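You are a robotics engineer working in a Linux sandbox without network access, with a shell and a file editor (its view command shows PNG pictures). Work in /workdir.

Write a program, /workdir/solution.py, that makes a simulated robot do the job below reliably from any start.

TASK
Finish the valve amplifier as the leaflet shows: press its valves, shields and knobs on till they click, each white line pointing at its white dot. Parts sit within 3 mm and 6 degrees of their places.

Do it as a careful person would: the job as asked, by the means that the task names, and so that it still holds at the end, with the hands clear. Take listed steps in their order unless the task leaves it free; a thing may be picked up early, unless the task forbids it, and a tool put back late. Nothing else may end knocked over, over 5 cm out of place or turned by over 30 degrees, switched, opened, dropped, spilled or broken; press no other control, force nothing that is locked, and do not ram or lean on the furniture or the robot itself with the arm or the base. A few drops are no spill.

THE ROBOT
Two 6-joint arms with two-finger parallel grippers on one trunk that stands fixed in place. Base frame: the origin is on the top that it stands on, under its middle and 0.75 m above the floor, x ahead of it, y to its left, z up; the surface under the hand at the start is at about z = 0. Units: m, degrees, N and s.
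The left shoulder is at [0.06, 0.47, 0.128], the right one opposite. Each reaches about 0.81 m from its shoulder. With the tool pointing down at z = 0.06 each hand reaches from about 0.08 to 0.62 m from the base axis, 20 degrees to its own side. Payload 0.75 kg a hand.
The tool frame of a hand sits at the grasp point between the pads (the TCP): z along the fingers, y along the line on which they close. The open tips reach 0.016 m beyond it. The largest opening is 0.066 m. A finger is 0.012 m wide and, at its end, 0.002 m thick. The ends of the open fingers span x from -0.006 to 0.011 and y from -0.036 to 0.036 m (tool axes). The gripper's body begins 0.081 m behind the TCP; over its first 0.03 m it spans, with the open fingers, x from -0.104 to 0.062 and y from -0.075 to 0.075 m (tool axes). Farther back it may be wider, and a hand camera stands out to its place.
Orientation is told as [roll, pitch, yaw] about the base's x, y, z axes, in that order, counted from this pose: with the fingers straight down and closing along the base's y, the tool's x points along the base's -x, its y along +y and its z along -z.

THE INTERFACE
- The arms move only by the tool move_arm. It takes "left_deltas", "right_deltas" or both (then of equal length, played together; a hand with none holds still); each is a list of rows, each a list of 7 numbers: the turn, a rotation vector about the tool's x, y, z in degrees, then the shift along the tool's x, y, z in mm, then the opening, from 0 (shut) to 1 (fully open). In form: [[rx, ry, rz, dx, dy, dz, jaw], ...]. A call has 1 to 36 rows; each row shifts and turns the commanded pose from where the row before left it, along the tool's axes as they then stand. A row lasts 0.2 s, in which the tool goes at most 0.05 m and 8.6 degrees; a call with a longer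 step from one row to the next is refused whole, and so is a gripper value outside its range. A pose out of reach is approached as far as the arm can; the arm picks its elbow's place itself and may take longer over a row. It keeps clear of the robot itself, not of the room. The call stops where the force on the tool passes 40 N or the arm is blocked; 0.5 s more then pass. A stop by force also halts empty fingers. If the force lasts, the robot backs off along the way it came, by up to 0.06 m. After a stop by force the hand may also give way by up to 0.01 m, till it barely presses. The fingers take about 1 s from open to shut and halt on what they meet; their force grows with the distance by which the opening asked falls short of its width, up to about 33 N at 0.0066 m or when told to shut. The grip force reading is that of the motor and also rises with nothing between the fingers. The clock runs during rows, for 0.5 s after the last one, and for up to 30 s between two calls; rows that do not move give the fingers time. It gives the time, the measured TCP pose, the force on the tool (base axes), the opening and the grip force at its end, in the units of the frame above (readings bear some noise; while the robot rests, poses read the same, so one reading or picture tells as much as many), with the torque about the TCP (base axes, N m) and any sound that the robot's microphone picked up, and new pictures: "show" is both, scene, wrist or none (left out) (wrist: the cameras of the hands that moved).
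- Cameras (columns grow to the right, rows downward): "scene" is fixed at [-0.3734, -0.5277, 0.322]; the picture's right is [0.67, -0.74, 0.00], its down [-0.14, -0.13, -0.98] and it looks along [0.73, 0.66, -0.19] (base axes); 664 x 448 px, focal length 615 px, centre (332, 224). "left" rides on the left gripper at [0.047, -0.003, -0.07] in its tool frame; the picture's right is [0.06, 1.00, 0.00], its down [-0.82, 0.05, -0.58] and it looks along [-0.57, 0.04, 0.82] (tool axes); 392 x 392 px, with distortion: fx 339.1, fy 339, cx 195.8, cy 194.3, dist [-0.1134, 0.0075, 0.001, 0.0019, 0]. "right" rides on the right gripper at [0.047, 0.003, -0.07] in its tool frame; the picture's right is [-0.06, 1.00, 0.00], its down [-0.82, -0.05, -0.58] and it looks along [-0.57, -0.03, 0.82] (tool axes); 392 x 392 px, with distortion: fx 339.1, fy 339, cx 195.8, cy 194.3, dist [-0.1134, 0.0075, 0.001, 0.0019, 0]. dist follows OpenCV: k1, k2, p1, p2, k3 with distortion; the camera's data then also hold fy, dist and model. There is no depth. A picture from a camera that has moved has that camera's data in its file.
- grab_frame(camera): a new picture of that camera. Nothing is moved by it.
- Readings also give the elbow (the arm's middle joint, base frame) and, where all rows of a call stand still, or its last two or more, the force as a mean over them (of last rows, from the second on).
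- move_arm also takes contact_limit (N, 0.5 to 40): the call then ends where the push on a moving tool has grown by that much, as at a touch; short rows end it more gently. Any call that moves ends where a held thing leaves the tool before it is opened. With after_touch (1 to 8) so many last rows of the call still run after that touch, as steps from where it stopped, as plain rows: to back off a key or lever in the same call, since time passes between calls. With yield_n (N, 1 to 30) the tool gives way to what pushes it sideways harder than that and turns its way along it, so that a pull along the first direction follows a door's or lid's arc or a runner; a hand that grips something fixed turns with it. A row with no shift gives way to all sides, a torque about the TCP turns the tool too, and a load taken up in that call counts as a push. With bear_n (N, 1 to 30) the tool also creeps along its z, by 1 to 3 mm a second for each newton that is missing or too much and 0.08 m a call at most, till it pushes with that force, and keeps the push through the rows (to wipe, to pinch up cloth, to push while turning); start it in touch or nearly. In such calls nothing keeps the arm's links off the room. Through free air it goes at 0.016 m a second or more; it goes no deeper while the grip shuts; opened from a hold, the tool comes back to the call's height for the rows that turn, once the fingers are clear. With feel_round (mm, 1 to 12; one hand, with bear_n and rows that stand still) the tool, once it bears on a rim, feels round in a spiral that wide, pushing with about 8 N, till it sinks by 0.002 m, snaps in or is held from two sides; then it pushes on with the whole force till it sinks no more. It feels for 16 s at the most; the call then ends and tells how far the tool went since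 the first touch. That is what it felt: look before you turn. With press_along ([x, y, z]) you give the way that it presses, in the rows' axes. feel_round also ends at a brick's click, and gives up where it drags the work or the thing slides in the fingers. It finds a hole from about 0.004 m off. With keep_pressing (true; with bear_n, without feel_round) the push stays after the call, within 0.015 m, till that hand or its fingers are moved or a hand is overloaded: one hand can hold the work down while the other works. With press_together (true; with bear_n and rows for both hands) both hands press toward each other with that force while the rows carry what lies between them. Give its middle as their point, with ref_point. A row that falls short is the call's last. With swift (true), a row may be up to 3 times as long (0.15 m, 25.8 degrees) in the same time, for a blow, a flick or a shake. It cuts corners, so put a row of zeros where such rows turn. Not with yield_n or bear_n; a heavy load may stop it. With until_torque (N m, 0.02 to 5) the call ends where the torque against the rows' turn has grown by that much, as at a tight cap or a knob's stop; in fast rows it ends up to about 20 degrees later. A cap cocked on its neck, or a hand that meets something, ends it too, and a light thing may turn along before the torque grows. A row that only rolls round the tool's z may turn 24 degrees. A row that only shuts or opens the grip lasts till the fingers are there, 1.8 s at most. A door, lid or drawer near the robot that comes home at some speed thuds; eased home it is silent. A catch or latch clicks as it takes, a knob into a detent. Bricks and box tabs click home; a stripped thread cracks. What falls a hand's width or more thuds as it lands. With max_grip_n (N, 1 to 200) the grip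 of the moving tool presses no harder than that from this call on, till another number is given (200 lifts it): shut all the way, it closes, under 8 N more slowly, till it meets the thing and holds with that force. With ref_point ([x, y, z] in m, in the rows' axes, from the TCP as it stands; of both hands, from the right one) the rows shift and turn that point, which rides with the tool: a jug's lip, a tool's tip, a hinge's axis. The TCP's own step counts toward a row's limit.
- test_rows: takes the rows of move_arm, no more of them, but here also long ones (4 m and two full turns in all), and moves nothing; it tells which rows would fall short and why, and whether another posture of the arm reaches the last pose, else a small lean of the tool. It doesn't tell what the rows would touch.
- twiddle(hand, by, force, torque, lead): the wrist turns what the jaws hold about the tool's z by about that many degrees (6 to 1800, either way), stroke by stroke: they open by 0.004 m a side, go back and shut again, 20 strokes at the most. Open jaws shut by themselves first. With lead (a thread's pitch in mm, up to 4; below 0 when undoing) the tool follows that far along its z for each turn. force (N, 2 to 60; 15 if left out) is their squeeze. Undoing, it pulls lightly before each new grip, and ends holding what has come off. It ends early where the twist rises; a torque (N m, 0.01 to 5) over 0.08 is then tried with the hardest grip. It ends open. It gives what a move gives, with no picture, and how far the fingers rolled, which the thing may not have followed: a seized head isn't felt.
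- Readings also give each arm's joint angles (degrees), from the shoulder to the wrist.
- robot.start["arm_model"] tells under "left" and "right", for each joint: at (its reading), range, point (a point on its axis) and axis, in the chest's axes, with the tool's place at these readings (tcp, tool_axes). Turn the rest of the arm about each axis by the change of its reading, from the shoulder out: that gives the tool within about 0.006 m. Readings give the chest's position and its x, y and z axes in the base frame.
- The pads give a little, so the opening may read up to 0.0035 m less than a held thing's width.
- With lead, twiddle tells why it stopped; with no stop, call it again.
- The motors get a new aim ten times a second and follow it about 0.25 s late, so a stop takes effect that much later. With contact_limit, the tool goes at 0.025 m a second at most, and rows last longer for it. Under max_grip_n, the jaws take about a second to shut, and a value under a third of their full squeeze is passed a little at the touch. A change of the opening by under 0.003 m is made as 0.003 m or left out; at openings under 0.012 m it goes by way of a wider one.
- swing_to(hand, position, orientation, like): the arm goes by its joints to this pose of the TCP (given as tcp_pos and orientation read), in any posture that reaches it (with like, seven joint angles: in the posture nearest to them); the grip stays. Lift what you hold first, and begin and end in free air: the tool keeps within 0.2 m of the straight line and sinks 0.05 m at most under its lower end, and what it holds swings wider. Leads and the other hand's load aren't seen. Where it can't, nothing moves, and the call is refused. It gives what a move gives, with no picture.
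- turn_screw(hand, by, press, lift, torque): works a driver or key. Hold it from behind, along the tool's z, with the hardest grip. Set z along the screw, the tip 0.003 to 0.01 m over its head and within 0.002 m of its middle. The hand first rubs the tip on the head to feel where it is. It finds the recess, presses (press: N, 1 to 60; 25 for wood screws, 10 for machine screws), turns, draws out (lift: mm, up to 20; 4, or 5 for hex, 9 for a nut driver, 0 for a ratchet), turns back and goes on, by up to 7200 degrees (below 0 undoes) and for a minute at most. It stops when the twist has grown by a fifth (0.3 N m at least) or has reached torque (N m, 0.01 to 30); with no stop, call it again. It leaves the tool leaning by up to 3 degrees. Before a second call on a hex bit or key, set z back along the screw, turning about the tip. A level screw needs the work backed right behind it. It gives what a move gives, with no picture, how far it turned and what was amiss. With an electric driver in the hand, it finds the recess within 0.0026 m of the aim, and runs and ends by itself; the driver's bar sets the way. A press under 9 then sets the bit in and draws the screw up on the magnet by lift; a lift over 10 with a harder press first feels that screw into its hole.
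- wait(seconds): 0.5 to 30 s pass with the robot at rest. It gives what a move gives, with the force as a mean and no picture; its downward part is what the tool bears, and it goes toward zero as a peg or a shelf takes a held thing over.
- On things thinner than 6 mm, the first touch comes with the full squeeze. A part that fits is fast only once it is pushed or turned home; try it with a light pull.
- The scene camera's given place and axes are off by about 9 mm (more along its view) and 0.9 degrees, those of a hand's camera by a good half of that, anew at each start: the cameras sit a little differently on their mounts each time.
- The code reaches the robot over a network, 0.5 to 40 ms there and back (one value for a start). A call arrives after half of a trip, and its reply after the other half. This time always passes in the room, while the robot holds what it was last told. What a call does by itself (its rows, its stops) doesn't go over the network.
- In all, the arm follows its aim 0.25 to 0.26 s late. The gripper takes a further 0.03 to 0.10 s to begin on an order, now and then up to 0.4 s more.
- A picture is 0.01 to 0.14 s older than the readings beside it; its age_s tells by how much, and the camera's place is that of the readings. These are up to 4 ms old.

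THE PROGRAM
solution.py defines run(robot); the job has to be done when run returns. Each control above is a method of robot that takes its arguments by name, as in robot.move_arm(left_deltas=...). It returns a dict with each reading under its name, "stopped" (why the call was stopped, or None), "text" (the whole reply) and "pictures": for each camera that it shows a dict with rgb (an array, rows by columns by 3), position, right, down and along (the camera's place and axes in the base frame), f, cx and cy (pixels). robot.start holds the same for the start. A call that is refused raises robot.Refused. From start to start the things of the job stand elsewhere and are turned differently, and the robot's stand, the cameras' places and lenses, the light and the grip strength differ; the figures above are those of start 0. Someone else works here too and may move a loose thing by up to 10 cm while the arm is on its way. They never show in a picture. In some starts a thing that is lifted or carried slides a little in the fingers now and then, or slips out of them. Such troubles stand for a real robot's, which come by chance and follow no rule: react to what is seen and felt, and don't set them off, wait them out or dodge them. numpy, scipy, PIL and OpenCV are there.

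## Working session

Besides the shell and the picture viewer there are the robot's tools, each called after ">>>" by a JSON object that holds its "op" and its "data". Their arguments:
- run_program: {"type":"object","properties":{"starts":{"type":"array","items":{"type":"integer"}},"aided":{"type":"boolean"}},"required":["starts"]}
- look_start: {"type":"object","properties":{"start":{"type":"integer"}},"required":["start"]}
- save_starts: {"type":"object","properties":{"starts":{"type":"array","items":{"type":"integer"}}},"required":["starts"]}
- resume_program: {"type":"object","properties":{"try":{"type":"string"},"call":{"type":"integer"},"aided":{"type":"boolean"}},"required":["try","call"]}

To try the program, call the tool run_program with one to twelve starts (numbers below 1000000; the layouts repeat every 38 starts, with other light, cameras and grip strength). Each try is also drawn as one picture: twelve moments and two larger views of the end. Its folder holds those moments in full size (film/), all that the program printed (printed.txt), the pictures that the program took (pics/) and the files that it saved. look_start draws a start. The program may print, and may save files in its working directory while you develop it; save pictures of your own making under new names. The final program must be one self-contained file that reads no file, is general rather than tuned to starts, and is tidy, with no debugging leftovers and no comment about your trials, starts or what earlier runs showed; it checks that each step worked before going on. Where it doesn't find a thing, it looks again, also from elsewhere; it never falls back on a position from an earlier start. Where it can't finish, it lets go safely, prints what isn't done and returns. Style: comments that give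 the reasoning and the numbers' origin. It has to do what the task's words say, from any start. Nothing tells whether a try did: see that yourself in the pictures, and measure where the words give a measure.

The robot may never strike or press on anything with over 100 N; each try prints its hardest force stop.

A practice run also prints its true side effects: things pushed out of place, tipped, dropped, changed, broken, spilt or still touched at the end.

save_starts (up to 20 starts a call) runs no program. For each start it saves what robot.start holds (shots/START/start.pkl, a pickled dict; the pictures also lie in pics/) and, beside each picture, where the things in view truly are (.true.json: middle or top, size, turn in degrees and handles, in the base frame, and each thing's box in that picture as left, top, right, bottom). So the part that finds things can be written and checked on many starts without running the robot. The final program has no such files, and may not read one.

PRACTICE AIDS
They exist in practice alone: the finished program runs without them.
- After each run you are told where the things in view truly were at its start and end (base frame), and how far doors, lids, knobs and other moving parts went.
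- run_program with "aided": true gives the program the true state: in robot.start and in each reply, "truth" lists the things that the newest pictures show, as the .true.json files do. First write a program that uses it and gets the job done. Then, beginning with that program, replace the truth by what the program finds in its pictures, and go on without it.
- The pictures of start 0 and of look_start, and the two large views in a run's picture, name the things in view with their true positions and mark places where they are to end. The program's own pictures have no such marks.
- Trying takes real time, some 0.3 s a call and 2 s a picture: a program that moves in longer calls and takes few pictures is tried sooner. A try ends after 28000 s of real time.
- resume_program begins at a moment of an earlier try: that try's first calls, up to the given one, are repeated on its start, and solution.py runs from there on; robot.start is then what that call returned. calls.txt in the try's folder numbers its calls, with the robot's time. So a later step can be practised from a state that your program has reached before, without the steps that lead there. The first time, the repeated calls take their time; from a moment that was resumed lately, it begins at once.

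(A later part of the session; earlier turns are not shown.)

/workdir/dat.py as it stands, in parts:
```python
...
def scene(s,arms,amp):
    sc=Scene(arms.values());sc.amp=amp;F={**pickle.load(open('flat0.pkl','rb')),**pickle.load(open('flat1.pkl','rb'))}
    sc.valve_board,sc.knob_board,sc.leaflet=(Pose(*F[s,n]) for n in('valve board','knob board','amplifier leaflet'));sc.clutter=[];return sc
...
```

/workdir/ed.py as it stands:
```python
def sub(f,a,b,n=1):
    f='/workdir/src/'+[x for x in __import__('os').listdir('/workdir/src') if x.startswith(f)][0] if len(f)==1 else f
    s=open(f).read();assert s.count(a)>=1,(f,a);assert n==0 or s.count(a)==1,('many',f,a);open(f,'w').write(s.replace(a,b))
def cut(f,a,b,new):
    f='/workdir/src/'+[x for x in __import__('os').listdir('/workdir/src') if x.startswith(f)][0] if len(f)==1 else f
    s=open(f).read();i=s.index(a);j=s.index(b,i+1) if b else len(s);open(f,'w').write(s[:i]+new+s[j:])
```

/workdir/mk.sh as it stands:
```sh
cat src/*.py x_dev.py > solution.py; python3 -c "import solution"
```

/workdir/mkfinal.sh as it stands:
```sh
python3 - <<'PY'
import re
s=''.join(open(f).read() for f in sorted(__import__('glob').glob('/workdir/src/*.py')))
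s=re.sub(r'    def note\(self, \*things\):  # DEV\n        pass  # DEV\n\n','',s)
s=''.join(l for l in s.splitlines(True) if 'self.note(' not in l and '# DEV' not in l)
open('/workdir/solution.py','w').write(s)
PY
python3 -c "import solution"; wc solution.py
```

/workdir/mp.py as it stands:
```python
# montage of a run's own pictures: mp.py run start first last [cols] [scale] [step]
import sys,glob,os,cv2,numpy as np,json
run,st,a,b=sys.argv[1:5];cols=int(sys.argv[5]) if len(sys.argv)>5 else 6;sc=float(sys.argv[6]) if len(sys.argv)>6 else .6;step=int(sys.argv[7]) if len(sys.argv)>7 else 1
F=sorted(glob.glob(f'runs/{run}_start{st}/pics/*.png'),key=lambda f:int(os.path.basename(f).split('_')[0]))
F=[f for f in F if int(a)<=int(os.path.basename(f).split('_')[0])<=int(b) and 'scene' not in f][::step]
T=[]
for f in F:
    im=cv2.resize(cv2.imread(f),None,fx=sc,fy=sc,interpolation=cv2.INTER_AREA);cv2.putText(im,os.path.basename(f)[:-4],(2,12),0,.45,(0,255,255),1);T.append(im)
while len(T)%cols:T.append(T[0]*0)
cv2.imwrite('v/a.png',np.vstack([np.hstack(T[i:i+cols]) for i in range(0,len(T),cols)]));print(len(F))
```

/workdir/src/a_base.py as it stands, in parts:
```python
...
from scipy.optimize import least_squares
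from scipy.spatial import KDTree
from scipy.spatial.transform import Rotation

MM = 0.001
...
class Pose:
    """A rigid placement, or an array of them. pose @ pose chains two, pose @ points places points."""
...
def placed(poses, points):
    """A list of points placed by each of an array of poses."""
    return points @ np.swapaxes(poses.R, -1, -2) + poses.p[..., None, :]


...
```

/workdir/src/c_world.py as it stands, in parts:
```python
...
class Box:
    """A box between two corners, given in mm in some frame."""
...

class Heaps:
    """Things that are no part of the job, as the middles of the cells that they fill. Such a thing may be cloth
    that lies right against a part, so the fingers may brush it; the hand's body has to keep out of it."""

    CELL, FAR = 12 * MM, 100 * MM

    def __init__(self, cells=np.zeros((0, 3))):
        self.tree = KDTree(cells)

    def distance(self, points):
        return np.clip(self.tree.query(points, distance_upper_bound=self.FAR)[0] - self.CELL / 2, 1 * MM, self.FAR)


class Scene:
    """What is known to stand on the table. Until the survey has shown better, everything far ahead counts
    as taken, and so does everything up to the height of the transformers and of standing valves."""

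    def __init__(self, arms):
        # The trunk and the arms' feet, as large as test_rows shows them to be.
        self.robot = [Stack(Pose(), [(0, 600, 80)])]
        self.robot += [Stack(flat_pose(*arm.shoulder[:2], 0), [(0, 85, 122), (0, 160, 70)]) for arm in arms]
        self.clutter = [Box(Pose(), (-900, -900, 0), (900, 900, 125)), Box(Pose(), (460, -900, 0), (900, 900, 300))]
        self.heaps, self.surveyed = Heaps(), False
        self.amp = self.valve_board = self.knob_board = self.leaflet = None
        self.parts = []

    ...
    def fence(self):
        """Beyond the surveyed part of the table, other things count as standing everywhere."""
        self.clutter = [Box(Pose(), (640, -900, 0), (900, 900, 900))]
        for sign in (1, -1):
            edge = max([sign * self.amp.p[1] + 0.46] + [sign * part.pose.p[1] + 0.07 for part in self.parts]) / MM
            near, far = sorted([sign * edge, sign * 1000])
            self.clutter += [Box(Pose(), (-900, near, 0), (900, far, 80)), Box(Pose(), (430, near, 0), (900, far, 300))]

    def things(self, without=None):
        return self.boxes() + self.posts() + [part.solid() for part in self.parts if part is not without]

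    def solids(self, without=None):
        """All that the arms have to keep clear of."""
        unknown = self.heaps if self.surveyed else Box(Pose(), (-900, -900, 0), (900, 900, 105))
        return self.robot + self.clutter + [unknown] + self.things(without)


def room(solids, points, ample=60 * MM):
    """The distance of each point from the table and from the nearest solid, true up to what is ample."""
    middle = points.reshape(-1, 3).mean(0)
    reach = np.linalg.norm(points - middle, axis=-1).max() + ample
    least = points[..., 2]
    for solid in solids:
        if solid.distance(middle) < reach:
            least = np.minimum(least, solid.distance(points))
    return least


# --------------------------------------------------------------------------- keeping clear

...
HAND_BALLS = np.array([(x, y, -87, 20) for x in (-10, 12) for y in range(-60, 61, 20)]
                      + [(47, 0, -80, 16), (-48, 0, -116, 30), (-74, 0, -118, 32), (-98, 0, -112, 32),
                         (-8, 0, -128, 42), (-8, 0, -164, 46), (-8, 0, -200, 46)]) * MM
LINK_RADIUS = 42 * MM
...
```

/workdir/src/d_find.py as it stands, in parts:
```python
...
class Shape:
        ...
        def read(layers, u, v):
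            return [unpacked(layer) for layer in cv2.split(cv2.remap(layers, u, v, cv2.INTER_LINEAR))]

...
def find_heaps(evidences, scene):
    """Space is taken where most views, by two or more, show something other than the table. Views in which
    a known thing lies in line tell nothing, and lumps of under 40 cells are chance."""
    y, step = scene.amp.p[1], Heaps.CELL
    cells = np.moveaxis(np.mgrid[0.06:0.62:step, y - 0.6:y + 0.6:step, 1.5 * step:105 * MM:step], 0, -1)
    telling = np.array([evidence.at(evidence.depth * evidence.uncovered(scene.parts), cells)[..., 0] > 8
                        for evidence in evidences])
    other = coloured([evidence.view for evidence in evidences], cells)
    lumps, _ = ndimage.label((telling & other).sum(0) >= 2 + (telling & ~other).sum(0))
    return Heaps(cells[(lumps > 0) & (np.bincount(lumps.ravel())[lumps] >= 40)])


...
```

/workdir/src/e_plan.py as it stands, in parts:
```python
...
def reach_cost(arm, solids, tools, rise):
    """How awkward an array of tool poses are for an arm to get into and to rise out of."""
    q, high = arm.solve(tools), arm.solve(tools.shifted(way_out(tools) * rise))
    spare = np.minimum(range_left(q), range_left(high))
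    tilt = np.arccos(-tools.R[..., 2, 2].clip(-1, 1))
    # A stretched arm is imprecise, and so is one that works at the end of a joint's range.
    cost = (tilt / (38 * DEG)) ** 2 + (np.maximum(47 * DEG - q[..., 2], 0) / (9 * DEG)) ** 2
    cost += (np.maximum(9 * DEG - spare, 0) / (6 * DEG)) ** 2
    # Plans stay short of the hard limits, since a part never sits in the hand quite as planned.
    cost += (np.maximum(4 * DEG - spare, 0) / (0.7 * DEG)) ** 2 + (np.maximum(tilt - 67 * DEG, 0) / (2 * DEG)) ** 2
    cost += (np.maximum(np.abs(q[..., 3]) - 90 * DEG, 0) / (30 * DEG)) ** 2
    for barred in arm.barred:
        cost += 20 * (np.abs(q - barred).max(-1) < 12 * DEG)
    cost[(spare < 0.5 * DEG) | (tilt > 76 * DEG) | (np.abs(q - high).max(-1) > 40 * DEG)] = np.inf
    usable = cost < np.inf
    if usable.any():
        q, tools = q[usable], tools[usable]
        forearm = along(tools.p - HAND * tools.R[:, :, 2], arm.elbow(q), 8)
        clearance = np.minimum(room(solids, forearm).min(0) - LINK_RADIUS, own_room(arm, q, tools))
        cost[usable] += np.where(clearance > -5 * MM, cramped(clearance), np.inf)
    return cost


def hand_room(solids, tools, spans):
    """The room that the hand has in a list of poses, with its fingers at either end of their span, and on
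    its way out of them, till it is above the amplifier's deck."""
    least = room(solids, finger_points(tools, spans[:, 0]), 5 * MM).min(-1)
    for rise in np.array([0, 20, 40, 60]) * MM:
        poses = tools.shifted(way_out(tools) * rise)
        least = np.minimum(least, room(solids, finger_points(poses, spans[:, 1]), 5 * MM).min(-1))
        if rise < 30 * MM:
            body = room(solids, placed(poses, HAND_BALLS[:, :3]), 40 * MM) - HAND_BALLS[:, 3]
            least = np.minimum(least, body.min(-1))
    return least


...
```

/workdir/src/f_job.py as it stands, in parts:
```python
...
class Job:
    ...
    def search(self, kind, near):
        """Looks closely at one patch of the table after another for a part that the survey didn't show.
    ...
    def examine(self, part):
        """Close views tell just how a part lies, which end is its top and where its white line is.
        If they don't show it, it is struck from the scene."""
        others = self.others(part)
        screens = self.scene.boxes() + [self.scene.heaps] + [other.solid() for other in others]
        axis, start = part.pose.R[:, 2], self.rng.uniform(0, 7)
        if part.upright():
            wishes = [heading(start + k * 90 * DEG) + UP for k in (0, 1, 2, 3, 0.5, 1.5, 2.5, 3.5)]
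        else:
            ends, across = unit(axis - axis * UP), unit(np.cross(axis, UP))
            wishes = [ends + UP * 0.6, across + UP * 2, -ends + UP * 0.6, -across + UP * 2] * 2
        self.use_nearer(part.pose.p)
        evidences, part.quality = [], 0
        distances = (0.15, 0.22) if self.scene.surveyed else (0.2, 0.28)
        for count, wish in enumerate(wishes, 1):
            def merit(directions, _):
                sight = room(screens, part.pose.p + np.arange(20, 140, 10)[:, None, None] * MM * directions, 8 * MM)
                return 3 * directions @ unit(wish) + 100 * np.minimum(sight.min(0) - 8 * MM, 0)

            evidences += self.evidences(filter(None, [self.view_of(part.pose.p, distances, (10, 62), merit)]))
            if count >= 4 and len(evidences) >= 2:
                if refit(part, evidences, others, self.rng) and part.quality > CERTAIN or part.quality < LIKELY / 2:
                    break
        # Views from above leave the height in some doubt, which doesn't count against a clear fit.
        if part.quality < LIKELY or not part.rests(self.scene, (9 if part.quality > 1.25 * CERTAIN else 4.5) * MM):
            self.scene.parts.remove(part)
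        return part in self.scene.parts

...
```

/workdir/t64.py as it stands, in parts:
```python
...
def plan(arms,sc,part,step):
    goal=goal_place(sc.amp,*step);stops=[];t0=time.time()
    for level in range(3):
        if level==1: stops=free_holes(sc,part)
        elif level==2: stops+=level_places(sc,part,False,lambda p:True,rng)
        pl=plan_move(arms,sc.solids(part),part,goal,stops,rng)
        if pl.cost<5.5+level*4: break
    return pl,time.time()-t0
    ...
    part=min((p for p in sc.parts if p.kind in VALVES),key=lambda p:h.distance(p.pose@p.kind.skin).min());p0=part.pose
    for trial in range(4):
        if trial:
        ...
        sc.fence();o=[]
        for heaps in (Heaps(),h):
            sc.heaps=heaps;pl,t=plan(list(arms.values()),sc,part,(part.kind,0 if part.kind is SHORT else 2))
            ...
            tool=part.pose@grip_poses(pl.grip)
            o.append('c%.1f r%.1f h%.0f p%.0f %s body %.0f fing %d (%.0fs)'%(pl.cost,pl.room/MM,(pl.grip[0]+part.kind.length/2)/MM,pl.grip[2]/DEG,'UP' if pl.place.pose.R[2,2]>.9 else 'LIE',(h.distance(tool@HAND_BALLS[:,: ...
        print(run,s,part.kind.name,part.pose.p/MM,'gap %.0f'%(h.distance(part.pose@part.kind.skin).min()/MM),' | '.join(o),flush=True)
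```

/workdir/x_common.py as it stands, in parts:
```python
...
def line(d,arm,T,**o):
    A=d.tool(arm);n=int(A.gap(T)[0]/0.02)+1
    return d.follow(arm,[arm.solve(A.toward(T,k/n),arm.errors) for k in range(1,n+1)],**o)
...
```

View /workdir/v/a.png

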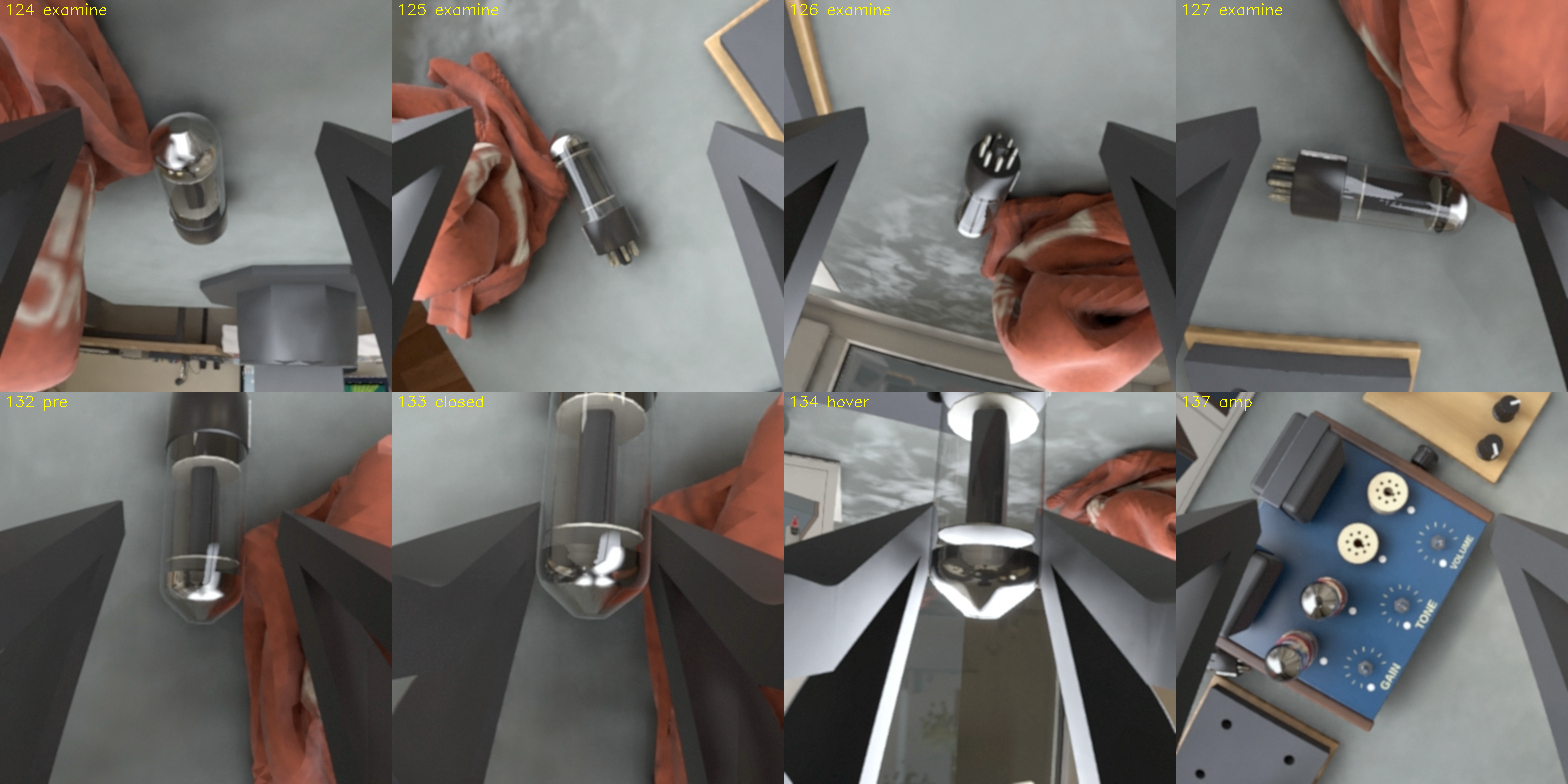

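```bash
cd /workdir && cat > /tmp/e5.py <<'EOF'
import sys
sys.path.insert(0,'/workdir')
from ed import *
sub('a','from scipy.spatial import KDTree\n','')
cut('c','class Heaps:','class Scene:','''class Heap:
    """Things that are no part of the job, as the cells of a grid that they fill."""

    CELL = 12 * MM

    def __init__(self, corner, filled):
        filled = np.pad(filled, ((0, 0), (0, 0), (0, 20)))
        self.corner = corner
        self.gaps = (ndimage.distance_transform_edt(~filled) - ndimage.distance_transform_edt(filled)) * self.CELL

    def distance(self, points):
        indices = (points - self.corner).reshape(-1, 3).T / self.CELL
        return ndimage.map_coordinates(self.gaps, indices, order=1, mode="nearest").reshape(points.shape[:-1])


''')
sub('c','self.heaps, self.surveyed = Heaps(), False','self.heaps, self.surveyed = [], False')
sub('c','''        unknown = self.heaps if self.surveyed else Box(Pose(), (-900, -900, 0), (900, 900, 105))
        return self.robot + self.clutter + [unknown] + self.things(without)
''','''        unknown = self.heaps if self.surveyed else [Box(Pose(), (-900, -900, 0), (900, 900, 105))]
        return self.robot + self.clutter + unknown + self.things(without)
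''')
cut('c','def room(solids','# --------------------------------------------------------------------------- keeping clear','''def room(solids, points, ample=60 * MM, radii=0):
    """The distance of each point or ball from the table and from the nearest solid, true up to what is ample.
    A heap may be cloth that lies right against a part, so to be in one counts only as a tight squeeze."""
    middle = points.reshape(-1, 3).mean(0)
    reach = np.linalg.norm(points - middle, axis=-1).max() + ample
    least = points[..., 2] - radii
    for solid in solids:
        if solid.distance(middle) < reach:
            gap = solid.distance(points) - radii
            least = np.minimum(least, np.maximum(gap, 2 * MM + gap / 15) if isinstance(solid, Heap) else gap)
    return least


''')
sub('e','''            body = room(solids, placed(poses, HAND_BALLS[:, :3]), 40 * MM) - HAND_BALLS[:, 3]
            least = np.minimum(least, body.min(-1))
''','''            least = np.minimum(least, room(solids, placed(poses, HAND_BALLS[:, :3]), 40 * MM, HAND_BALLS[:, 3]).min(-1))
''')
sub('e','room(solids, forearm).min(0) - LINK_RADIUS','room(solids, forearm, radii=LINK_RADIUS).min(0)')
sub('d','Heaps.CELL','Heap.CELL')
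sub('d','''    return Heaps(cells[(lumps > 0) & (np.bincount(lumps.ravel())[lumps] >= 40)])
''','''    filled = (lumps > 0) & (np.bincount(lumps.ravel())[lumps] >= 40)
    return [Heap(cells[0, 0, 0], filled)] if filled.any() else []
''')
sub('f','[self.scene.heaps]','self.scene.heaps')
sub('/workdir/t64.py','sc)\n    part=','sc)[0]\n    part=')
sub('/workdir/t64.py','(Heaps(),h)','([],[h])')
sub('/workdir/t64.py','range(4)','range(3)')
sub('/workdir/t64.py','<.002).sum()','<0).sum()')
EOF
python3 /tmp/e5.py; sh mk.sh; awk 'length>120{print FILENAME": "FNR": "$0}' src/*.py; export OMP_NUM_THREADS=1 OPENBLAS_NUM_THREADS=1; (timeout 550 python3 t64.py "[(35,8),(36,8),(37,32),(36,18)]" > /tmp/o1 2>&1 &) ; timeout 550 python3 t64.py "[(38,46),(37,23),(38,59),(37,18)]" > /tmp/o2 2>&1; sleep 20; cat /tmp/o1 /tmp/o2
```

```text
35 8 tall valve [334. 531.  16.] gap -3 c6.0 r4.5 h77 p-48 UP body -33 fing 126 (18s) | c12.1 r0.7 h54 p-53 UP body -19 fing 92 (45s)
35 8 tall valve [354. 493.  16.] gap 3 c6.1 r4.6 h76 p44 UP body 92 fing 0 (20s) | c6.1 r4.6 h79 p46 UP body 90 fing 0 (21s)
35 8 tall valve [343. 507.  16.] gap 6 c6.3 r4.5 h40 p-54 UP body -45 fing 38 (19s) | c12.1 r1.1 h26 p-67 UP body -10 fing 11 (42s)
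36 8 tall valve [334. 531.  16.] gap -5 c6.0 r4.8 h77 p-48 UP body -33 fing 119 (18s) | c12.0 r0.9 h74 p-61 UP body -15 fing 98 (41s)
36 8 tall valve [360. 500.  16.] gap 12 c6.0 r4.7 h75 p40 UP body 71 fing 0 (19s) | c6.0 r4.5 h75 p41 UP body 71 fing 0 (19s)
36 8 tall valve [292. 615.  16.] gap 3 c10.1 r4.5 h63 p-84 LIE body -8 fing 104 (37s) | c15.1 r1.2 h79 p-88 LIE body 7 fing 32 (38s)
37 32 tall valve [350. 431.  16.] gap -7 c7.3 r4.3 h76 p68 UP body 7 fing 16 (13s) | c7.6 r3.4 h80 p51 UP body 38 fing 0 (14s)
37 32 tall valve [402. 400.  16.] gap 10 c6.4 r4.2 h58 p57 UP body -40 fing 48 (11s) | c11.4 r0.9 h40 p-59 UP body -16 fing 25 (26s)
37 32 tall valve [331. 410.  16.] gap 3 c6.1 r4.7 h44 p45 UP body 43 fing 0 (14s) | c6.5 r4.1 h73 p-60 UP body 35 fing 0 (15s)
36 18 tall valve [369. 375.  15.] gap 22 c6.3 r4.4 h41 p43 UP body -32 fing 0 (14s) | c11.0 r1.3 h25 p50 UP body -11 fing 0 (29s)
36 18 tall valve [315. 413.  15.] gap 10 c10.0 r4.9 h39 p-90 LIE body 1 fing 0 (28s) | c13.3 r4.6 h39 p90 LIE body 17 fing 0 (28s)
38 46 tall valve [334. 531.  16.] gap -2 c5.9 r5.0 h58 p-47 UP body -34 fing 100 (18s) | c11.6 r1.0 h49 p-52 UP body -15 fing 72 (42s)
38 46 tall valve [354. 494.  16.] gap 3 c5.9 r4.9 h75 p45 UP body 84 fing 0 (16s) | c5.9 r5.0 h78 p44 UP body 88 fing 0 (22s)
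38 46 tall valve [343. 507.  16.] gap 7 c6.1 r4.4 h41 p-52 UP body -45 fing 38 (20s) | c11.5 r1.1 h39 p-66 UP body -12 fing 21 (39s)
37 23 tall valve [287. 289.  15.] gap 14 c7.1 r4.5 h53 p40 UP body -35 fing 15 (14s) | c10.7 r1.4 h39 p54 UP body -9 fing 0 (35s)
37 23 tall valve [247. 323.  15.] gap 6 c7.1 r4.5 h39 p45 UP body 71 fing 0 (13s) | c7.2 r4.1 h39 p45 UP body 71 fing 0 (16s)
37 23 tall valve [262. 295.  15.] gap 11 c7.6 r4.3 h29 p45 UP body 73 fing 0 (14s) | c7.6 r4.7 h28 p45 UP body 73 fing 0 (15s)
38 59 tall valve [336. 382.  15.] gap 17 c6.1 r4.5 h45 p39 UP body -38 fing 9 (17s) | c12.5 r3.4 h27 p-90 LIE body 4 fing 0 (35s)
38 59 tall valve [358. 381.  15.] gap 11 c6.1 r4.2 h41 p39 UP body -38 fing 8 (15s) | c10.3 r4.2 h60 p-91 LIE body 5 fing 0 (34s)
38 59 tall valve [313. 434.  15.] gap 9 c6.1 r4.4 h51 p-48 UP body -20 fing 80 (13s) | c11.4 r0.8 h59 p-49 UP body -16 fing 83 (35s)
37 18 tall valve [369. 375.  15.] gap 22 c6.3 r4.2 h43 p43 UP body -29 fing 0 (15s) | c11.4 r1.0 h43 p56 UP body -15 fing 0 (30s)
37 18 tall valve [393. 404.  15.] gap 7 c6.3 r4.4 h44 p39 UP body 34 fing 0 (14s) | c6.3 r4.3 h62 p44 UP body 47 fing 0 (13s)
37 18 tall valve [365. 399.  15.] gap 3 c8.1 r3.4 h65 p65 UP body -25 fing 32 (11s) | c10.2 r4.5 h40 p100 LIE body 13 fing 0 (32s)
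```

```bash
cd /workdir && cat > /tmp/e6.py <<'EOF'
import sys
sys.path.insert(0,'/workdir')
from ed import *
sub('d','1.5 * step:105 * MM:step]','1.5 * step:80 * MM:step]')
sub('d','''    a known thing lies in line tell nothing, and lumps of under 40 cells are chance."""''','''    a known thing lies in line tell nothing, and lumps of under 40 cells are chance. Views from above can't tell
    where a heap ends, so it is cut off at the height of the scene's fence."""''')
EOF
python3 /tmp/e6.py; sh mk.sh; sed -i 's/range(3):\n        if trial/XX/; s/for trial in range(3)/for trial in range(2)/' t64.py;  export OMP_NUM_THREADS=1 OPENBLAS_NUM_THREADS=1; (timeout 550 python3 t64.py "[(35,8),(36,8),(37,32),(36,18),(36,21)]" > /tmp/o1 2>&1 &) ; timeout 550 python3 t64.py "[(38,46),(37,23),(38,59),(37,18),(35,36)]" > /tmp/o2 2>&1; sleep 30; cat /tmp/o1 /tmp/o2
```

```text
35 8 tall valve [334. 531.  16.] gap -3 c6.0 r4.5 h77 p-48 UP body -31 fing 126 (18s) | c11.5 r0.9 h55 p-53 UP body -16 fing 91 (47s)
35 8 tall valve [354. 493.  16.] gap 3 c6.1 r4.6 h76 p44 UP body 100 fing 0 (18s) | c6.1 r4.6 h79 p46 UP body 99 fing 0 (18s)
36 8 tall valve [334. 531.  16.] gap -5 c6.0 r4.9 h79 p-48 UP body -31 fing 119 (19s) | c11.7 r0.8 h65 p-50 UP body -12 fing 96 (45s)
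36 8 tall valve [334. 500.  16.] gap 5 c6.0 r4.4 h75 p45 UP body 97 fing 0 (17s) | c6.0 r4.7 h77 p44 UP body 101 fing 0 (22s)
37 32 tall valve [350. 431.  16.] gap -7 c7.3 r3.7 h81 p67 UP body 21 fing 3 (15s) | c7.3 r4.0 h80 p52 UP body 37 fing 0 (15s)
37 32 tall valve [434. 424.  16.] gap 6 c6.0 r4.8 h58 p-48 UP body 28 fing 21 (11s) | c7.9 r3.4 h73 p51 UP body 52 fing 0 (13s)
36 18 tall valve [369. 375.  15.] gap 22 c6.3 r4.4 h40 p42 UP body -32 fing 0 (16s) | c10.2 r4.6 h72 p-89 LIE body 21 fing 0 (35s)
36 18 tall valve [353. 409.  15.] gap 4 c8.6 r3.6 h27 p51 UP body -6 fing 15 (17s) | c11.2 r4.8 h38 p-112 LIE body 22 fing 0 (34s)
36 21 tall valve [336. 381.  15.] gap 20 c6.1 r4.7 h52 p41 UP body -32 fing 7 (14s) | c9.0 r1.7 h41 p55 UP body -4 fing 0 (17s)
36 21 tall valve [343. 390.  15.] gap 10 c6.1 r4.4 h56 p44 UP body 90 fing 0 (18s) | c6.2 r4.4 h47 p44 UP body 84 fing 0 (17s)
38 46 tall valve [334. 531.  16.] gap -2 c5.9 r5.0 h58 p-47 UP body -32 fing 100 (19s) | c10.9 r1.0 h46 p-54 UP body -14 fing 75 (43s)
38 46 tall valve [354. 494.  16.] gap 3 c5.9 r4.9 h75 p45 UP body 87 fing 0 (17s) | c5.9 r5.0 h78 p44 UP body 91 fing 0 (21s)
37 23 tall valve [287. 289.  15.] gap 14 c7.1 r4.4 h54 p40 UP body -36 fing 16 (15s) | c9.7 r1.8 h46 p56 UP body -3 fing 0 (41s)
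37 23 tall valve [288. 292.  15.] gap 4 c7.2 r4.2 h42 p46 UP body 80 fing 0 (16s) | c7.1 r4.4 h41 p47 UP body 78 fing 0 (15s)
38 59 tall valve [336. 382.  15.] gap 17 c6.1 r4.3 h40 p39 UP body -33 fing 3 (17s) | c13.3 r0.9 h81 p68 UP body -16 fing 33 (33s)
38 59 tall valve [329. 396.  15.] gap 6 c6.0 r4.6 h76 p44 UP body 69 fing 0 (14s) | c6.0 r4.5 h71 p44 UP body 64 fing 0 (13s)
37 18 tall valve [369. 375.  15.] gap 22 c6.3 r4.4 h42 p44 UP body -27 fing 0 (17s) | c9.2 r1.5 h56 p60 UP body -7 fing 0 (16s)
37 18 tall valve [368. 390.  15.] gap 3 c6.3 r4.4 h39 p44 UP body 70 fing 0 (17s) | c6.3 r4.3 h42 p45 UP body 71 fing 0 (17s)
35 36 tall valve [339. 502.  14.] gap 29 c6.3 r4.5 h65 p-48 UP body 15 fing 2 (18s) | c6.5 r4.1 h81 p-49 UP body 25 fing 0 (17s)
35 36 tall valve [361. 482.  14.] gap 10 c6.4 r4.2 h69 p46 UP body 101 fing 0 (17s) | c6.4 r4.4 h66 p44 UP body 101 fing 0 (16s)
```

```bash
cd /workdir; python3 mp.py 039 111 830 1200 11 0.36
```

```text
52
```

View /workdir/v/a.png

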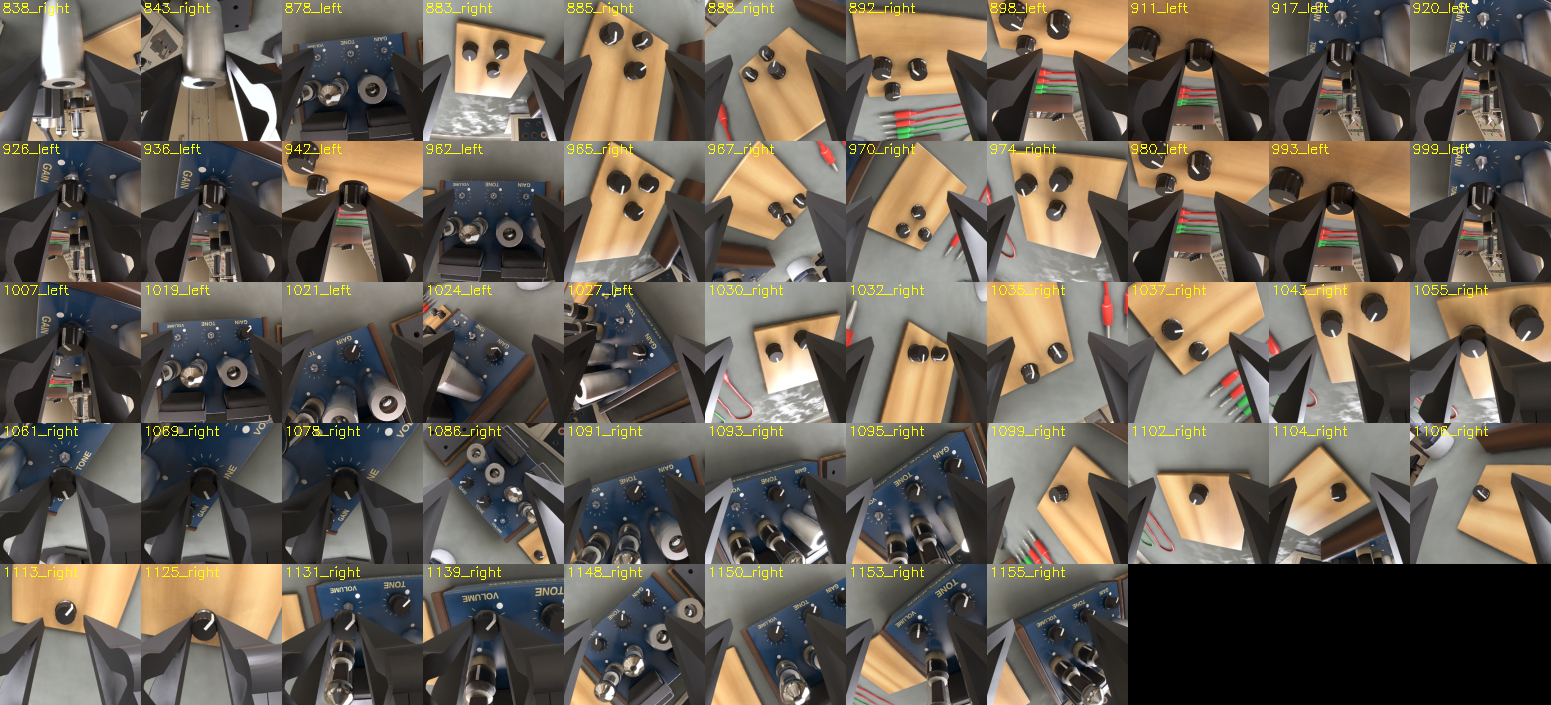

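```bash
cd /workdir && python3 mp.py 039 100 880 1300 11 0.36
```

```text
69
```

View /workdir/v/a.png

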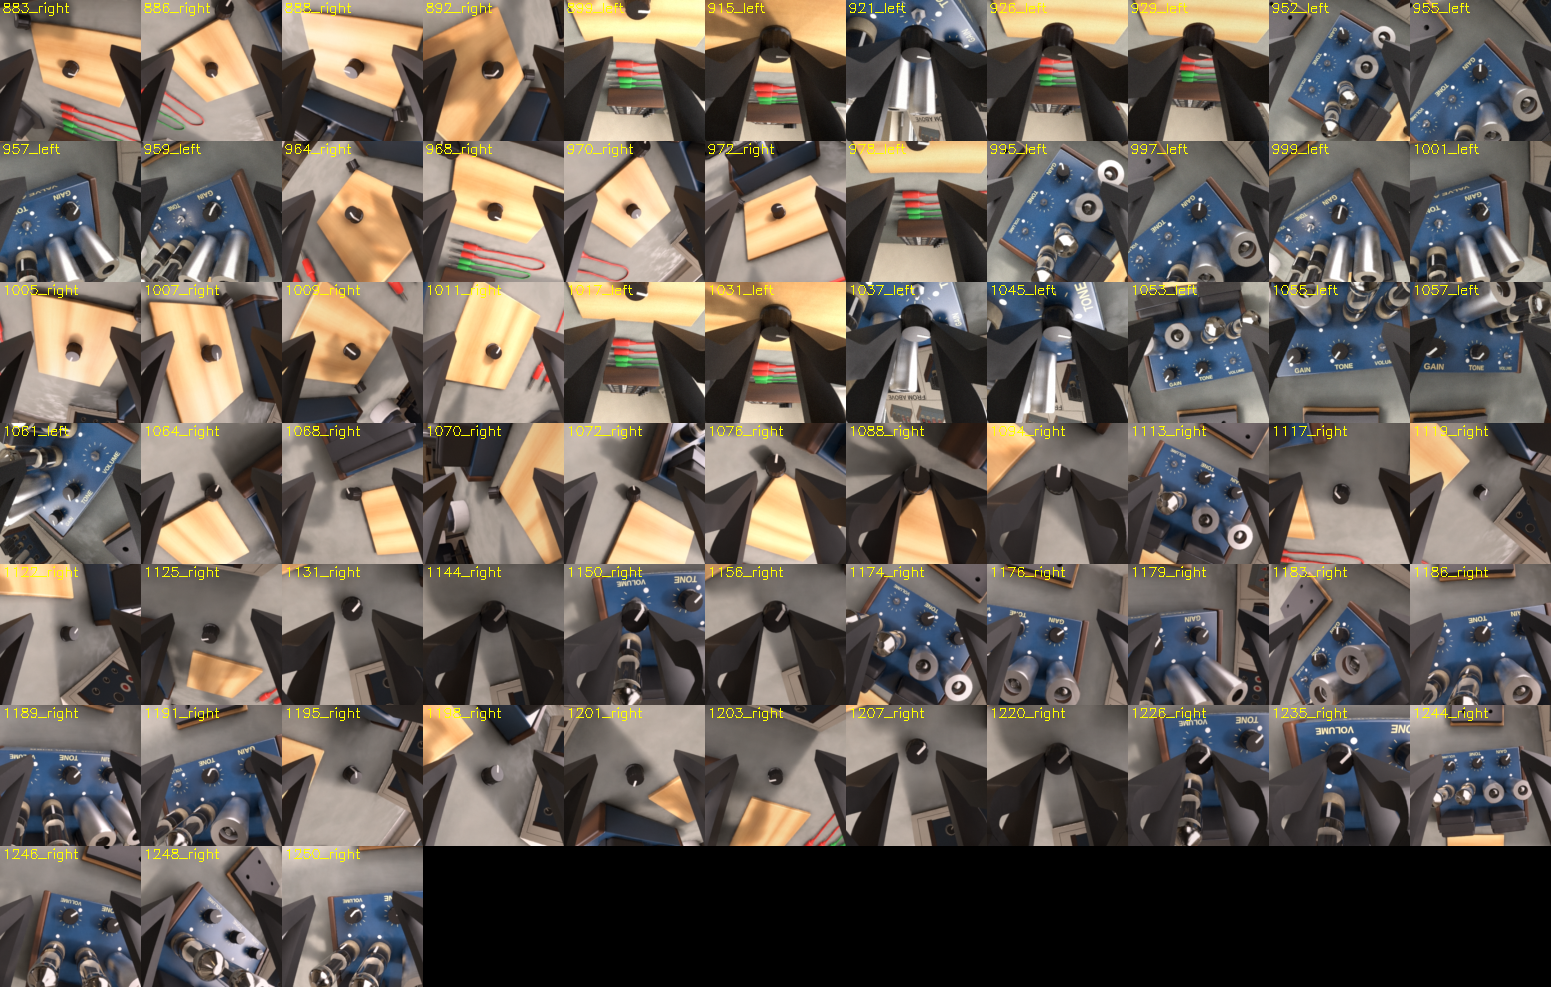

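```bash
cd /workdir && python3 - <<'EOF'
import cv2,numpy as np,glob
T=[]
for st,ns in((100,(915,921,926,929,1144,1150,1156,1220)),(111,(911,917,920,926,936,942,993,1007))):
    for n in ns:
        im=cv2.imread(glob.glob(f'runs/039_start{st}/pics/{n}_*.png')[0]);im=(255*(im/255)**.55).astype(np.uint8)[50:210,116:276]
        im=cv2.resize(im,None,fx=2.4,fy=2.4,interpolation=cv2.INTER_CUBIC)
        for y in range(0,384,48): cv2.line(im,(0,y),(20,y),(0,255,0),1);cv2.line(im,(364,y),(384,y),(0,255,0),1)
        cv2.putText(im,f'{st}/{n}',(22,16),0,.55,(0,255,255),1);T.append(im)
cv2.imwrite('v/a.png',np.vstack([np.hstack(T[i:i+4]) for i in range(0,len(T),4)]))
EOF
```

```text
(no output)
```

View /workdir/v/a.png

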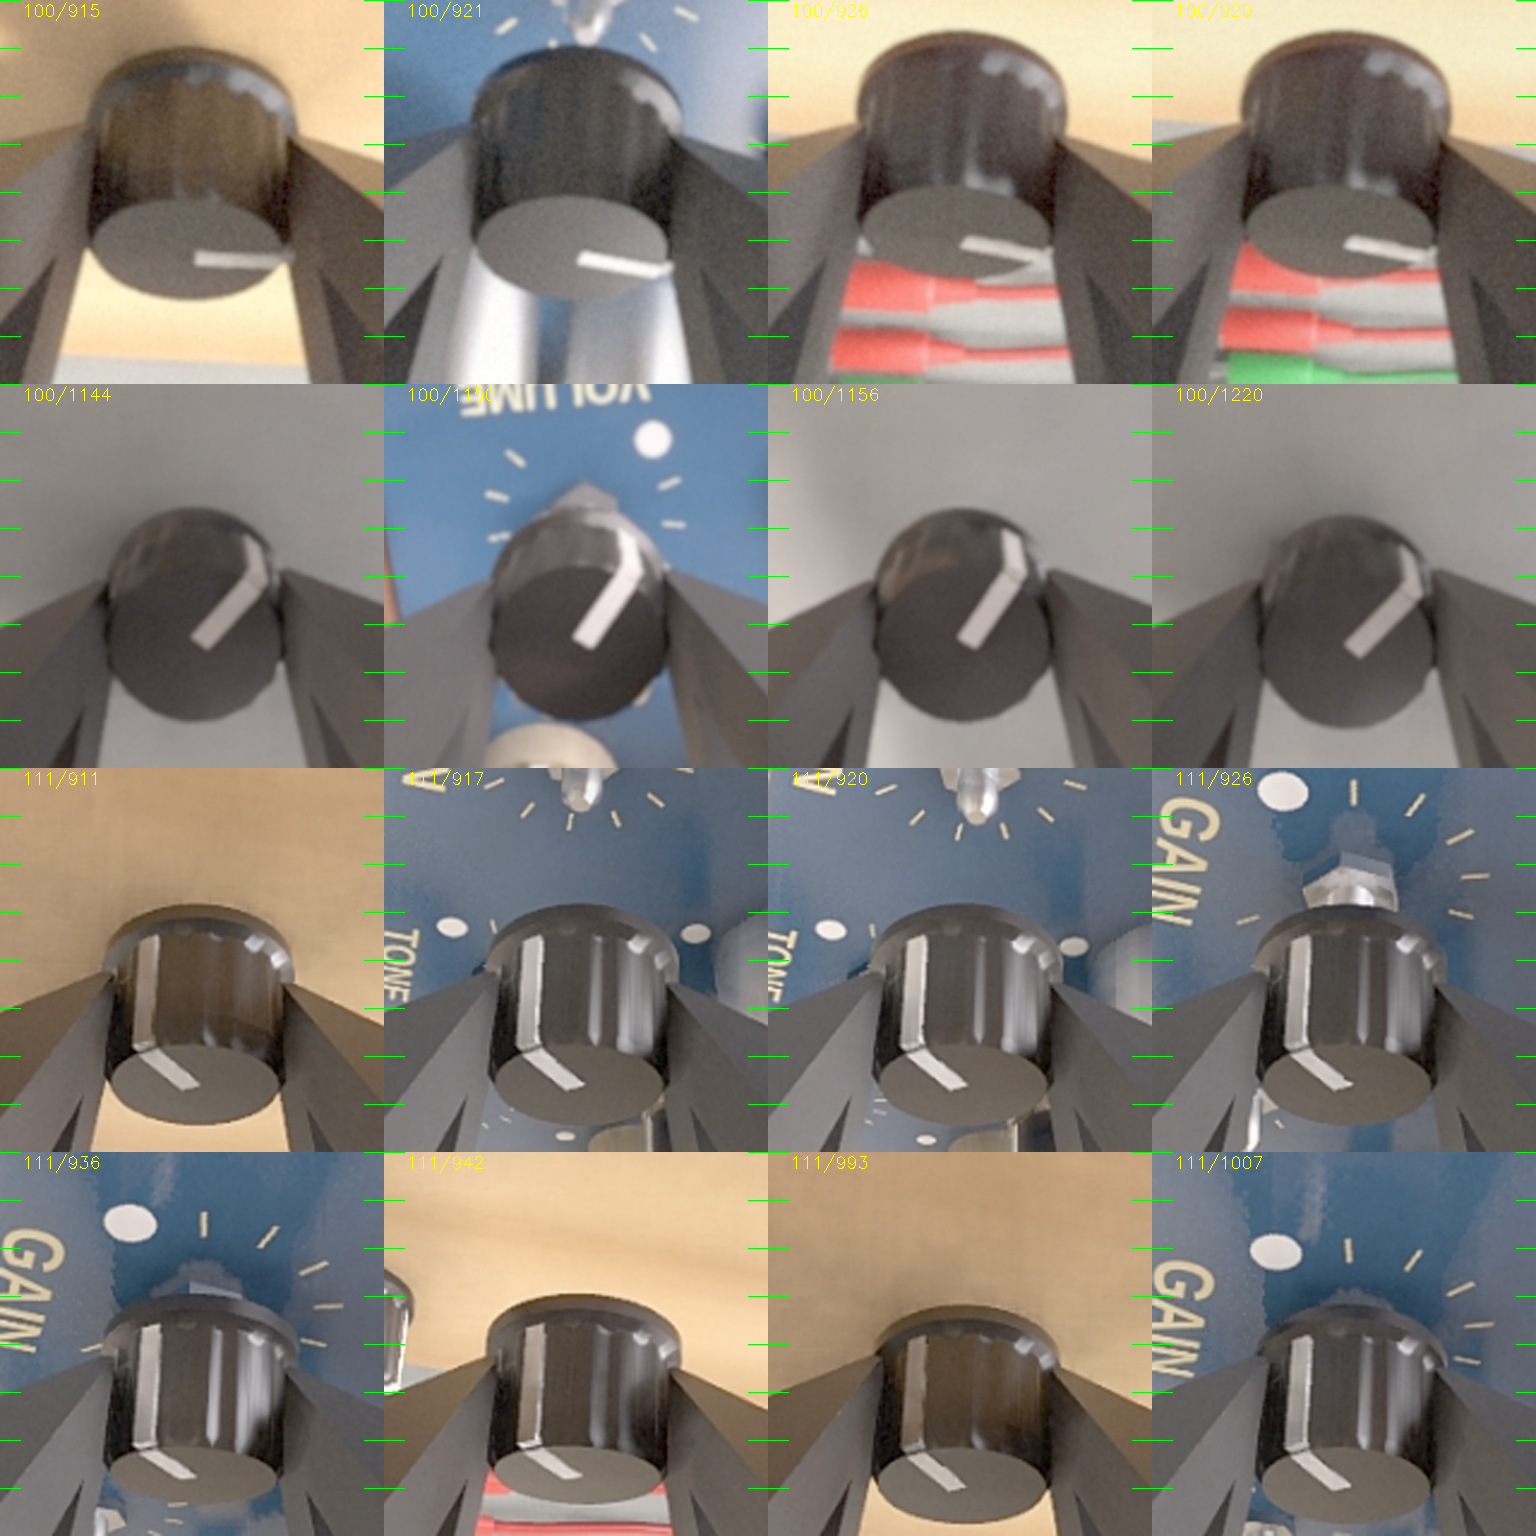

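```bash
cd /workdir && python3 mp.py 039 100 380 640 11 0.36; grep -h "CLICKED" -B1 runs/03[678]_start*/log.txt | grep -v "^--" | python3 -c "
import sys,re,numpy as np
L=sys.stdin.read().split('\n');E=[]
for a,b in zip(L,L[1:]):
    m=re.search(r' y(-?[\d.]+) CLICKED',b)
    if m:
        w=re.search(r'pressed w([\d.]+)',a)
        if w and float(w[1])>23: E.append((abs(float(m[1])),a[-260:]))
E.sort(reverse=True);print(len(E),np.sqrt(np.mean([e*e for e,_ in E])))
for e in E[:7]: print(e)
"
```

```text
43
141 0.9186792863702076
(4.0, '1196 146    [L-3.5 c0.96 e0.4,-0.9,-1.2 t0/1 y-0.1] [L0.2 c0.97 e0.6,-0.1,-0.3 t0/1 y-4.1] 8:0.4 [L0.3 c0.90 e0.5,-0.9,-0.8 t0/1 y-3.7] F14:15 F18:20 <snap> F22:22 d[-0.1  0.8 -1.6] [pressed w26.9 e0.4,-0.1,-1.5 t0/0 y-3.5]')
(3.0, '1340 171    [L-0.2 c0.46 e0.4,-0.2,-0.9 t1/1 y-2.1] 8:8.1 2:2.5 [L0.1 c0.62 e0.2,-0.2,-0.5 t0/0 y-2.8] F14:11 F18:20 <snap> F22:20 d[ 0.4 -0.  -3.9] [pressed w27.0 e0.6,-0.2,-1.4 t0/0 y-2.7]')
(2.0, '1429 176    [L4.9 c0.63 e0.7,-0.6,-0.8 t0/0 y-6.9] [L0.1 c0.67 e0.7,-0.1,-0.9 t0/1 y-2.0] 8:8.0 2:2.3 [L-0.1 c0.70 e0.8,-0.2,-0.7 t0/0 y-2.0] F14:14 F18:19 <snap> F22:24 d[ 0.7  0.1 -3.4] [pressed w26.6 e0.5,-0.2,-1.2 t0/0 y-2.2]')
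(2.0, '1360 166    [L-3.6 c0.78 e-0.5,0.4,-0.4 t0/0 y1.0] [L0.0 c0.67 e-1.1,0.1,-0.8 t0/0 y-3.0] 8:4.9 [L0.3 c0.66 e-0.8,0.3,-0.2 t1/1 y-2.1] F14:14 F18:20 <snap> F22:19 d[-0.4  0.8 -5.5] [pressed w26.9 e-1.1,0.3,-0.8 t1/0 y-2.0]')
(2.0, '1224 169    [L-13.0 c0.79 e-0.6,-1.0,0.4 t0/1 y10.3] [L-0.1 c0.81 e0.0,-0.8,0.2 t0/0 y-2.1] 8:9.4 2:2.7 [L-0.1 c0.79 e0.1,0.3,0.3 t0/0 y-1.9] F14:14 F18:20 <snap> F22:25 d[ 0.1  0.2 -3. ] [pressed w25.9 e0.3,-0.5,-0.7 t0/0 y-2.0]')
(2.0, '1204 168    [L-3.7 c0.75 e-0.0,0.2,-0.6 t0/1 y1.1] [L0.4 c0.77 e0.9,0.1,-1.0 t0/1 y-3.0] 8:6.6 2:2.8 [L-0.4 c0.68 e0.6,0.8,-0.1 t0/1 y-2.3] F14:14 F18:22 <snap> F22:24 d[-0.2 -0.4 -3.7] [pressed w27.0 e0.4,0.3,-0.8 t0/0 y-2.7]')
(2.0, ' 998 125    [L-1.4 c0.76 e-1.6,0.7,-0.2 t0/1 y-1.0] 8:8.7 2:1.1 [L0.3 c0.71 e-0.8,0.8,-0.0 t0/0 y-2.0] F14:15 F18:19 <snap> F22:24 d[-0.4  0.2 -1.6] [pressed w26.6 e-1.1,1.0,-0.6 t0/0 y-1.8]')
```

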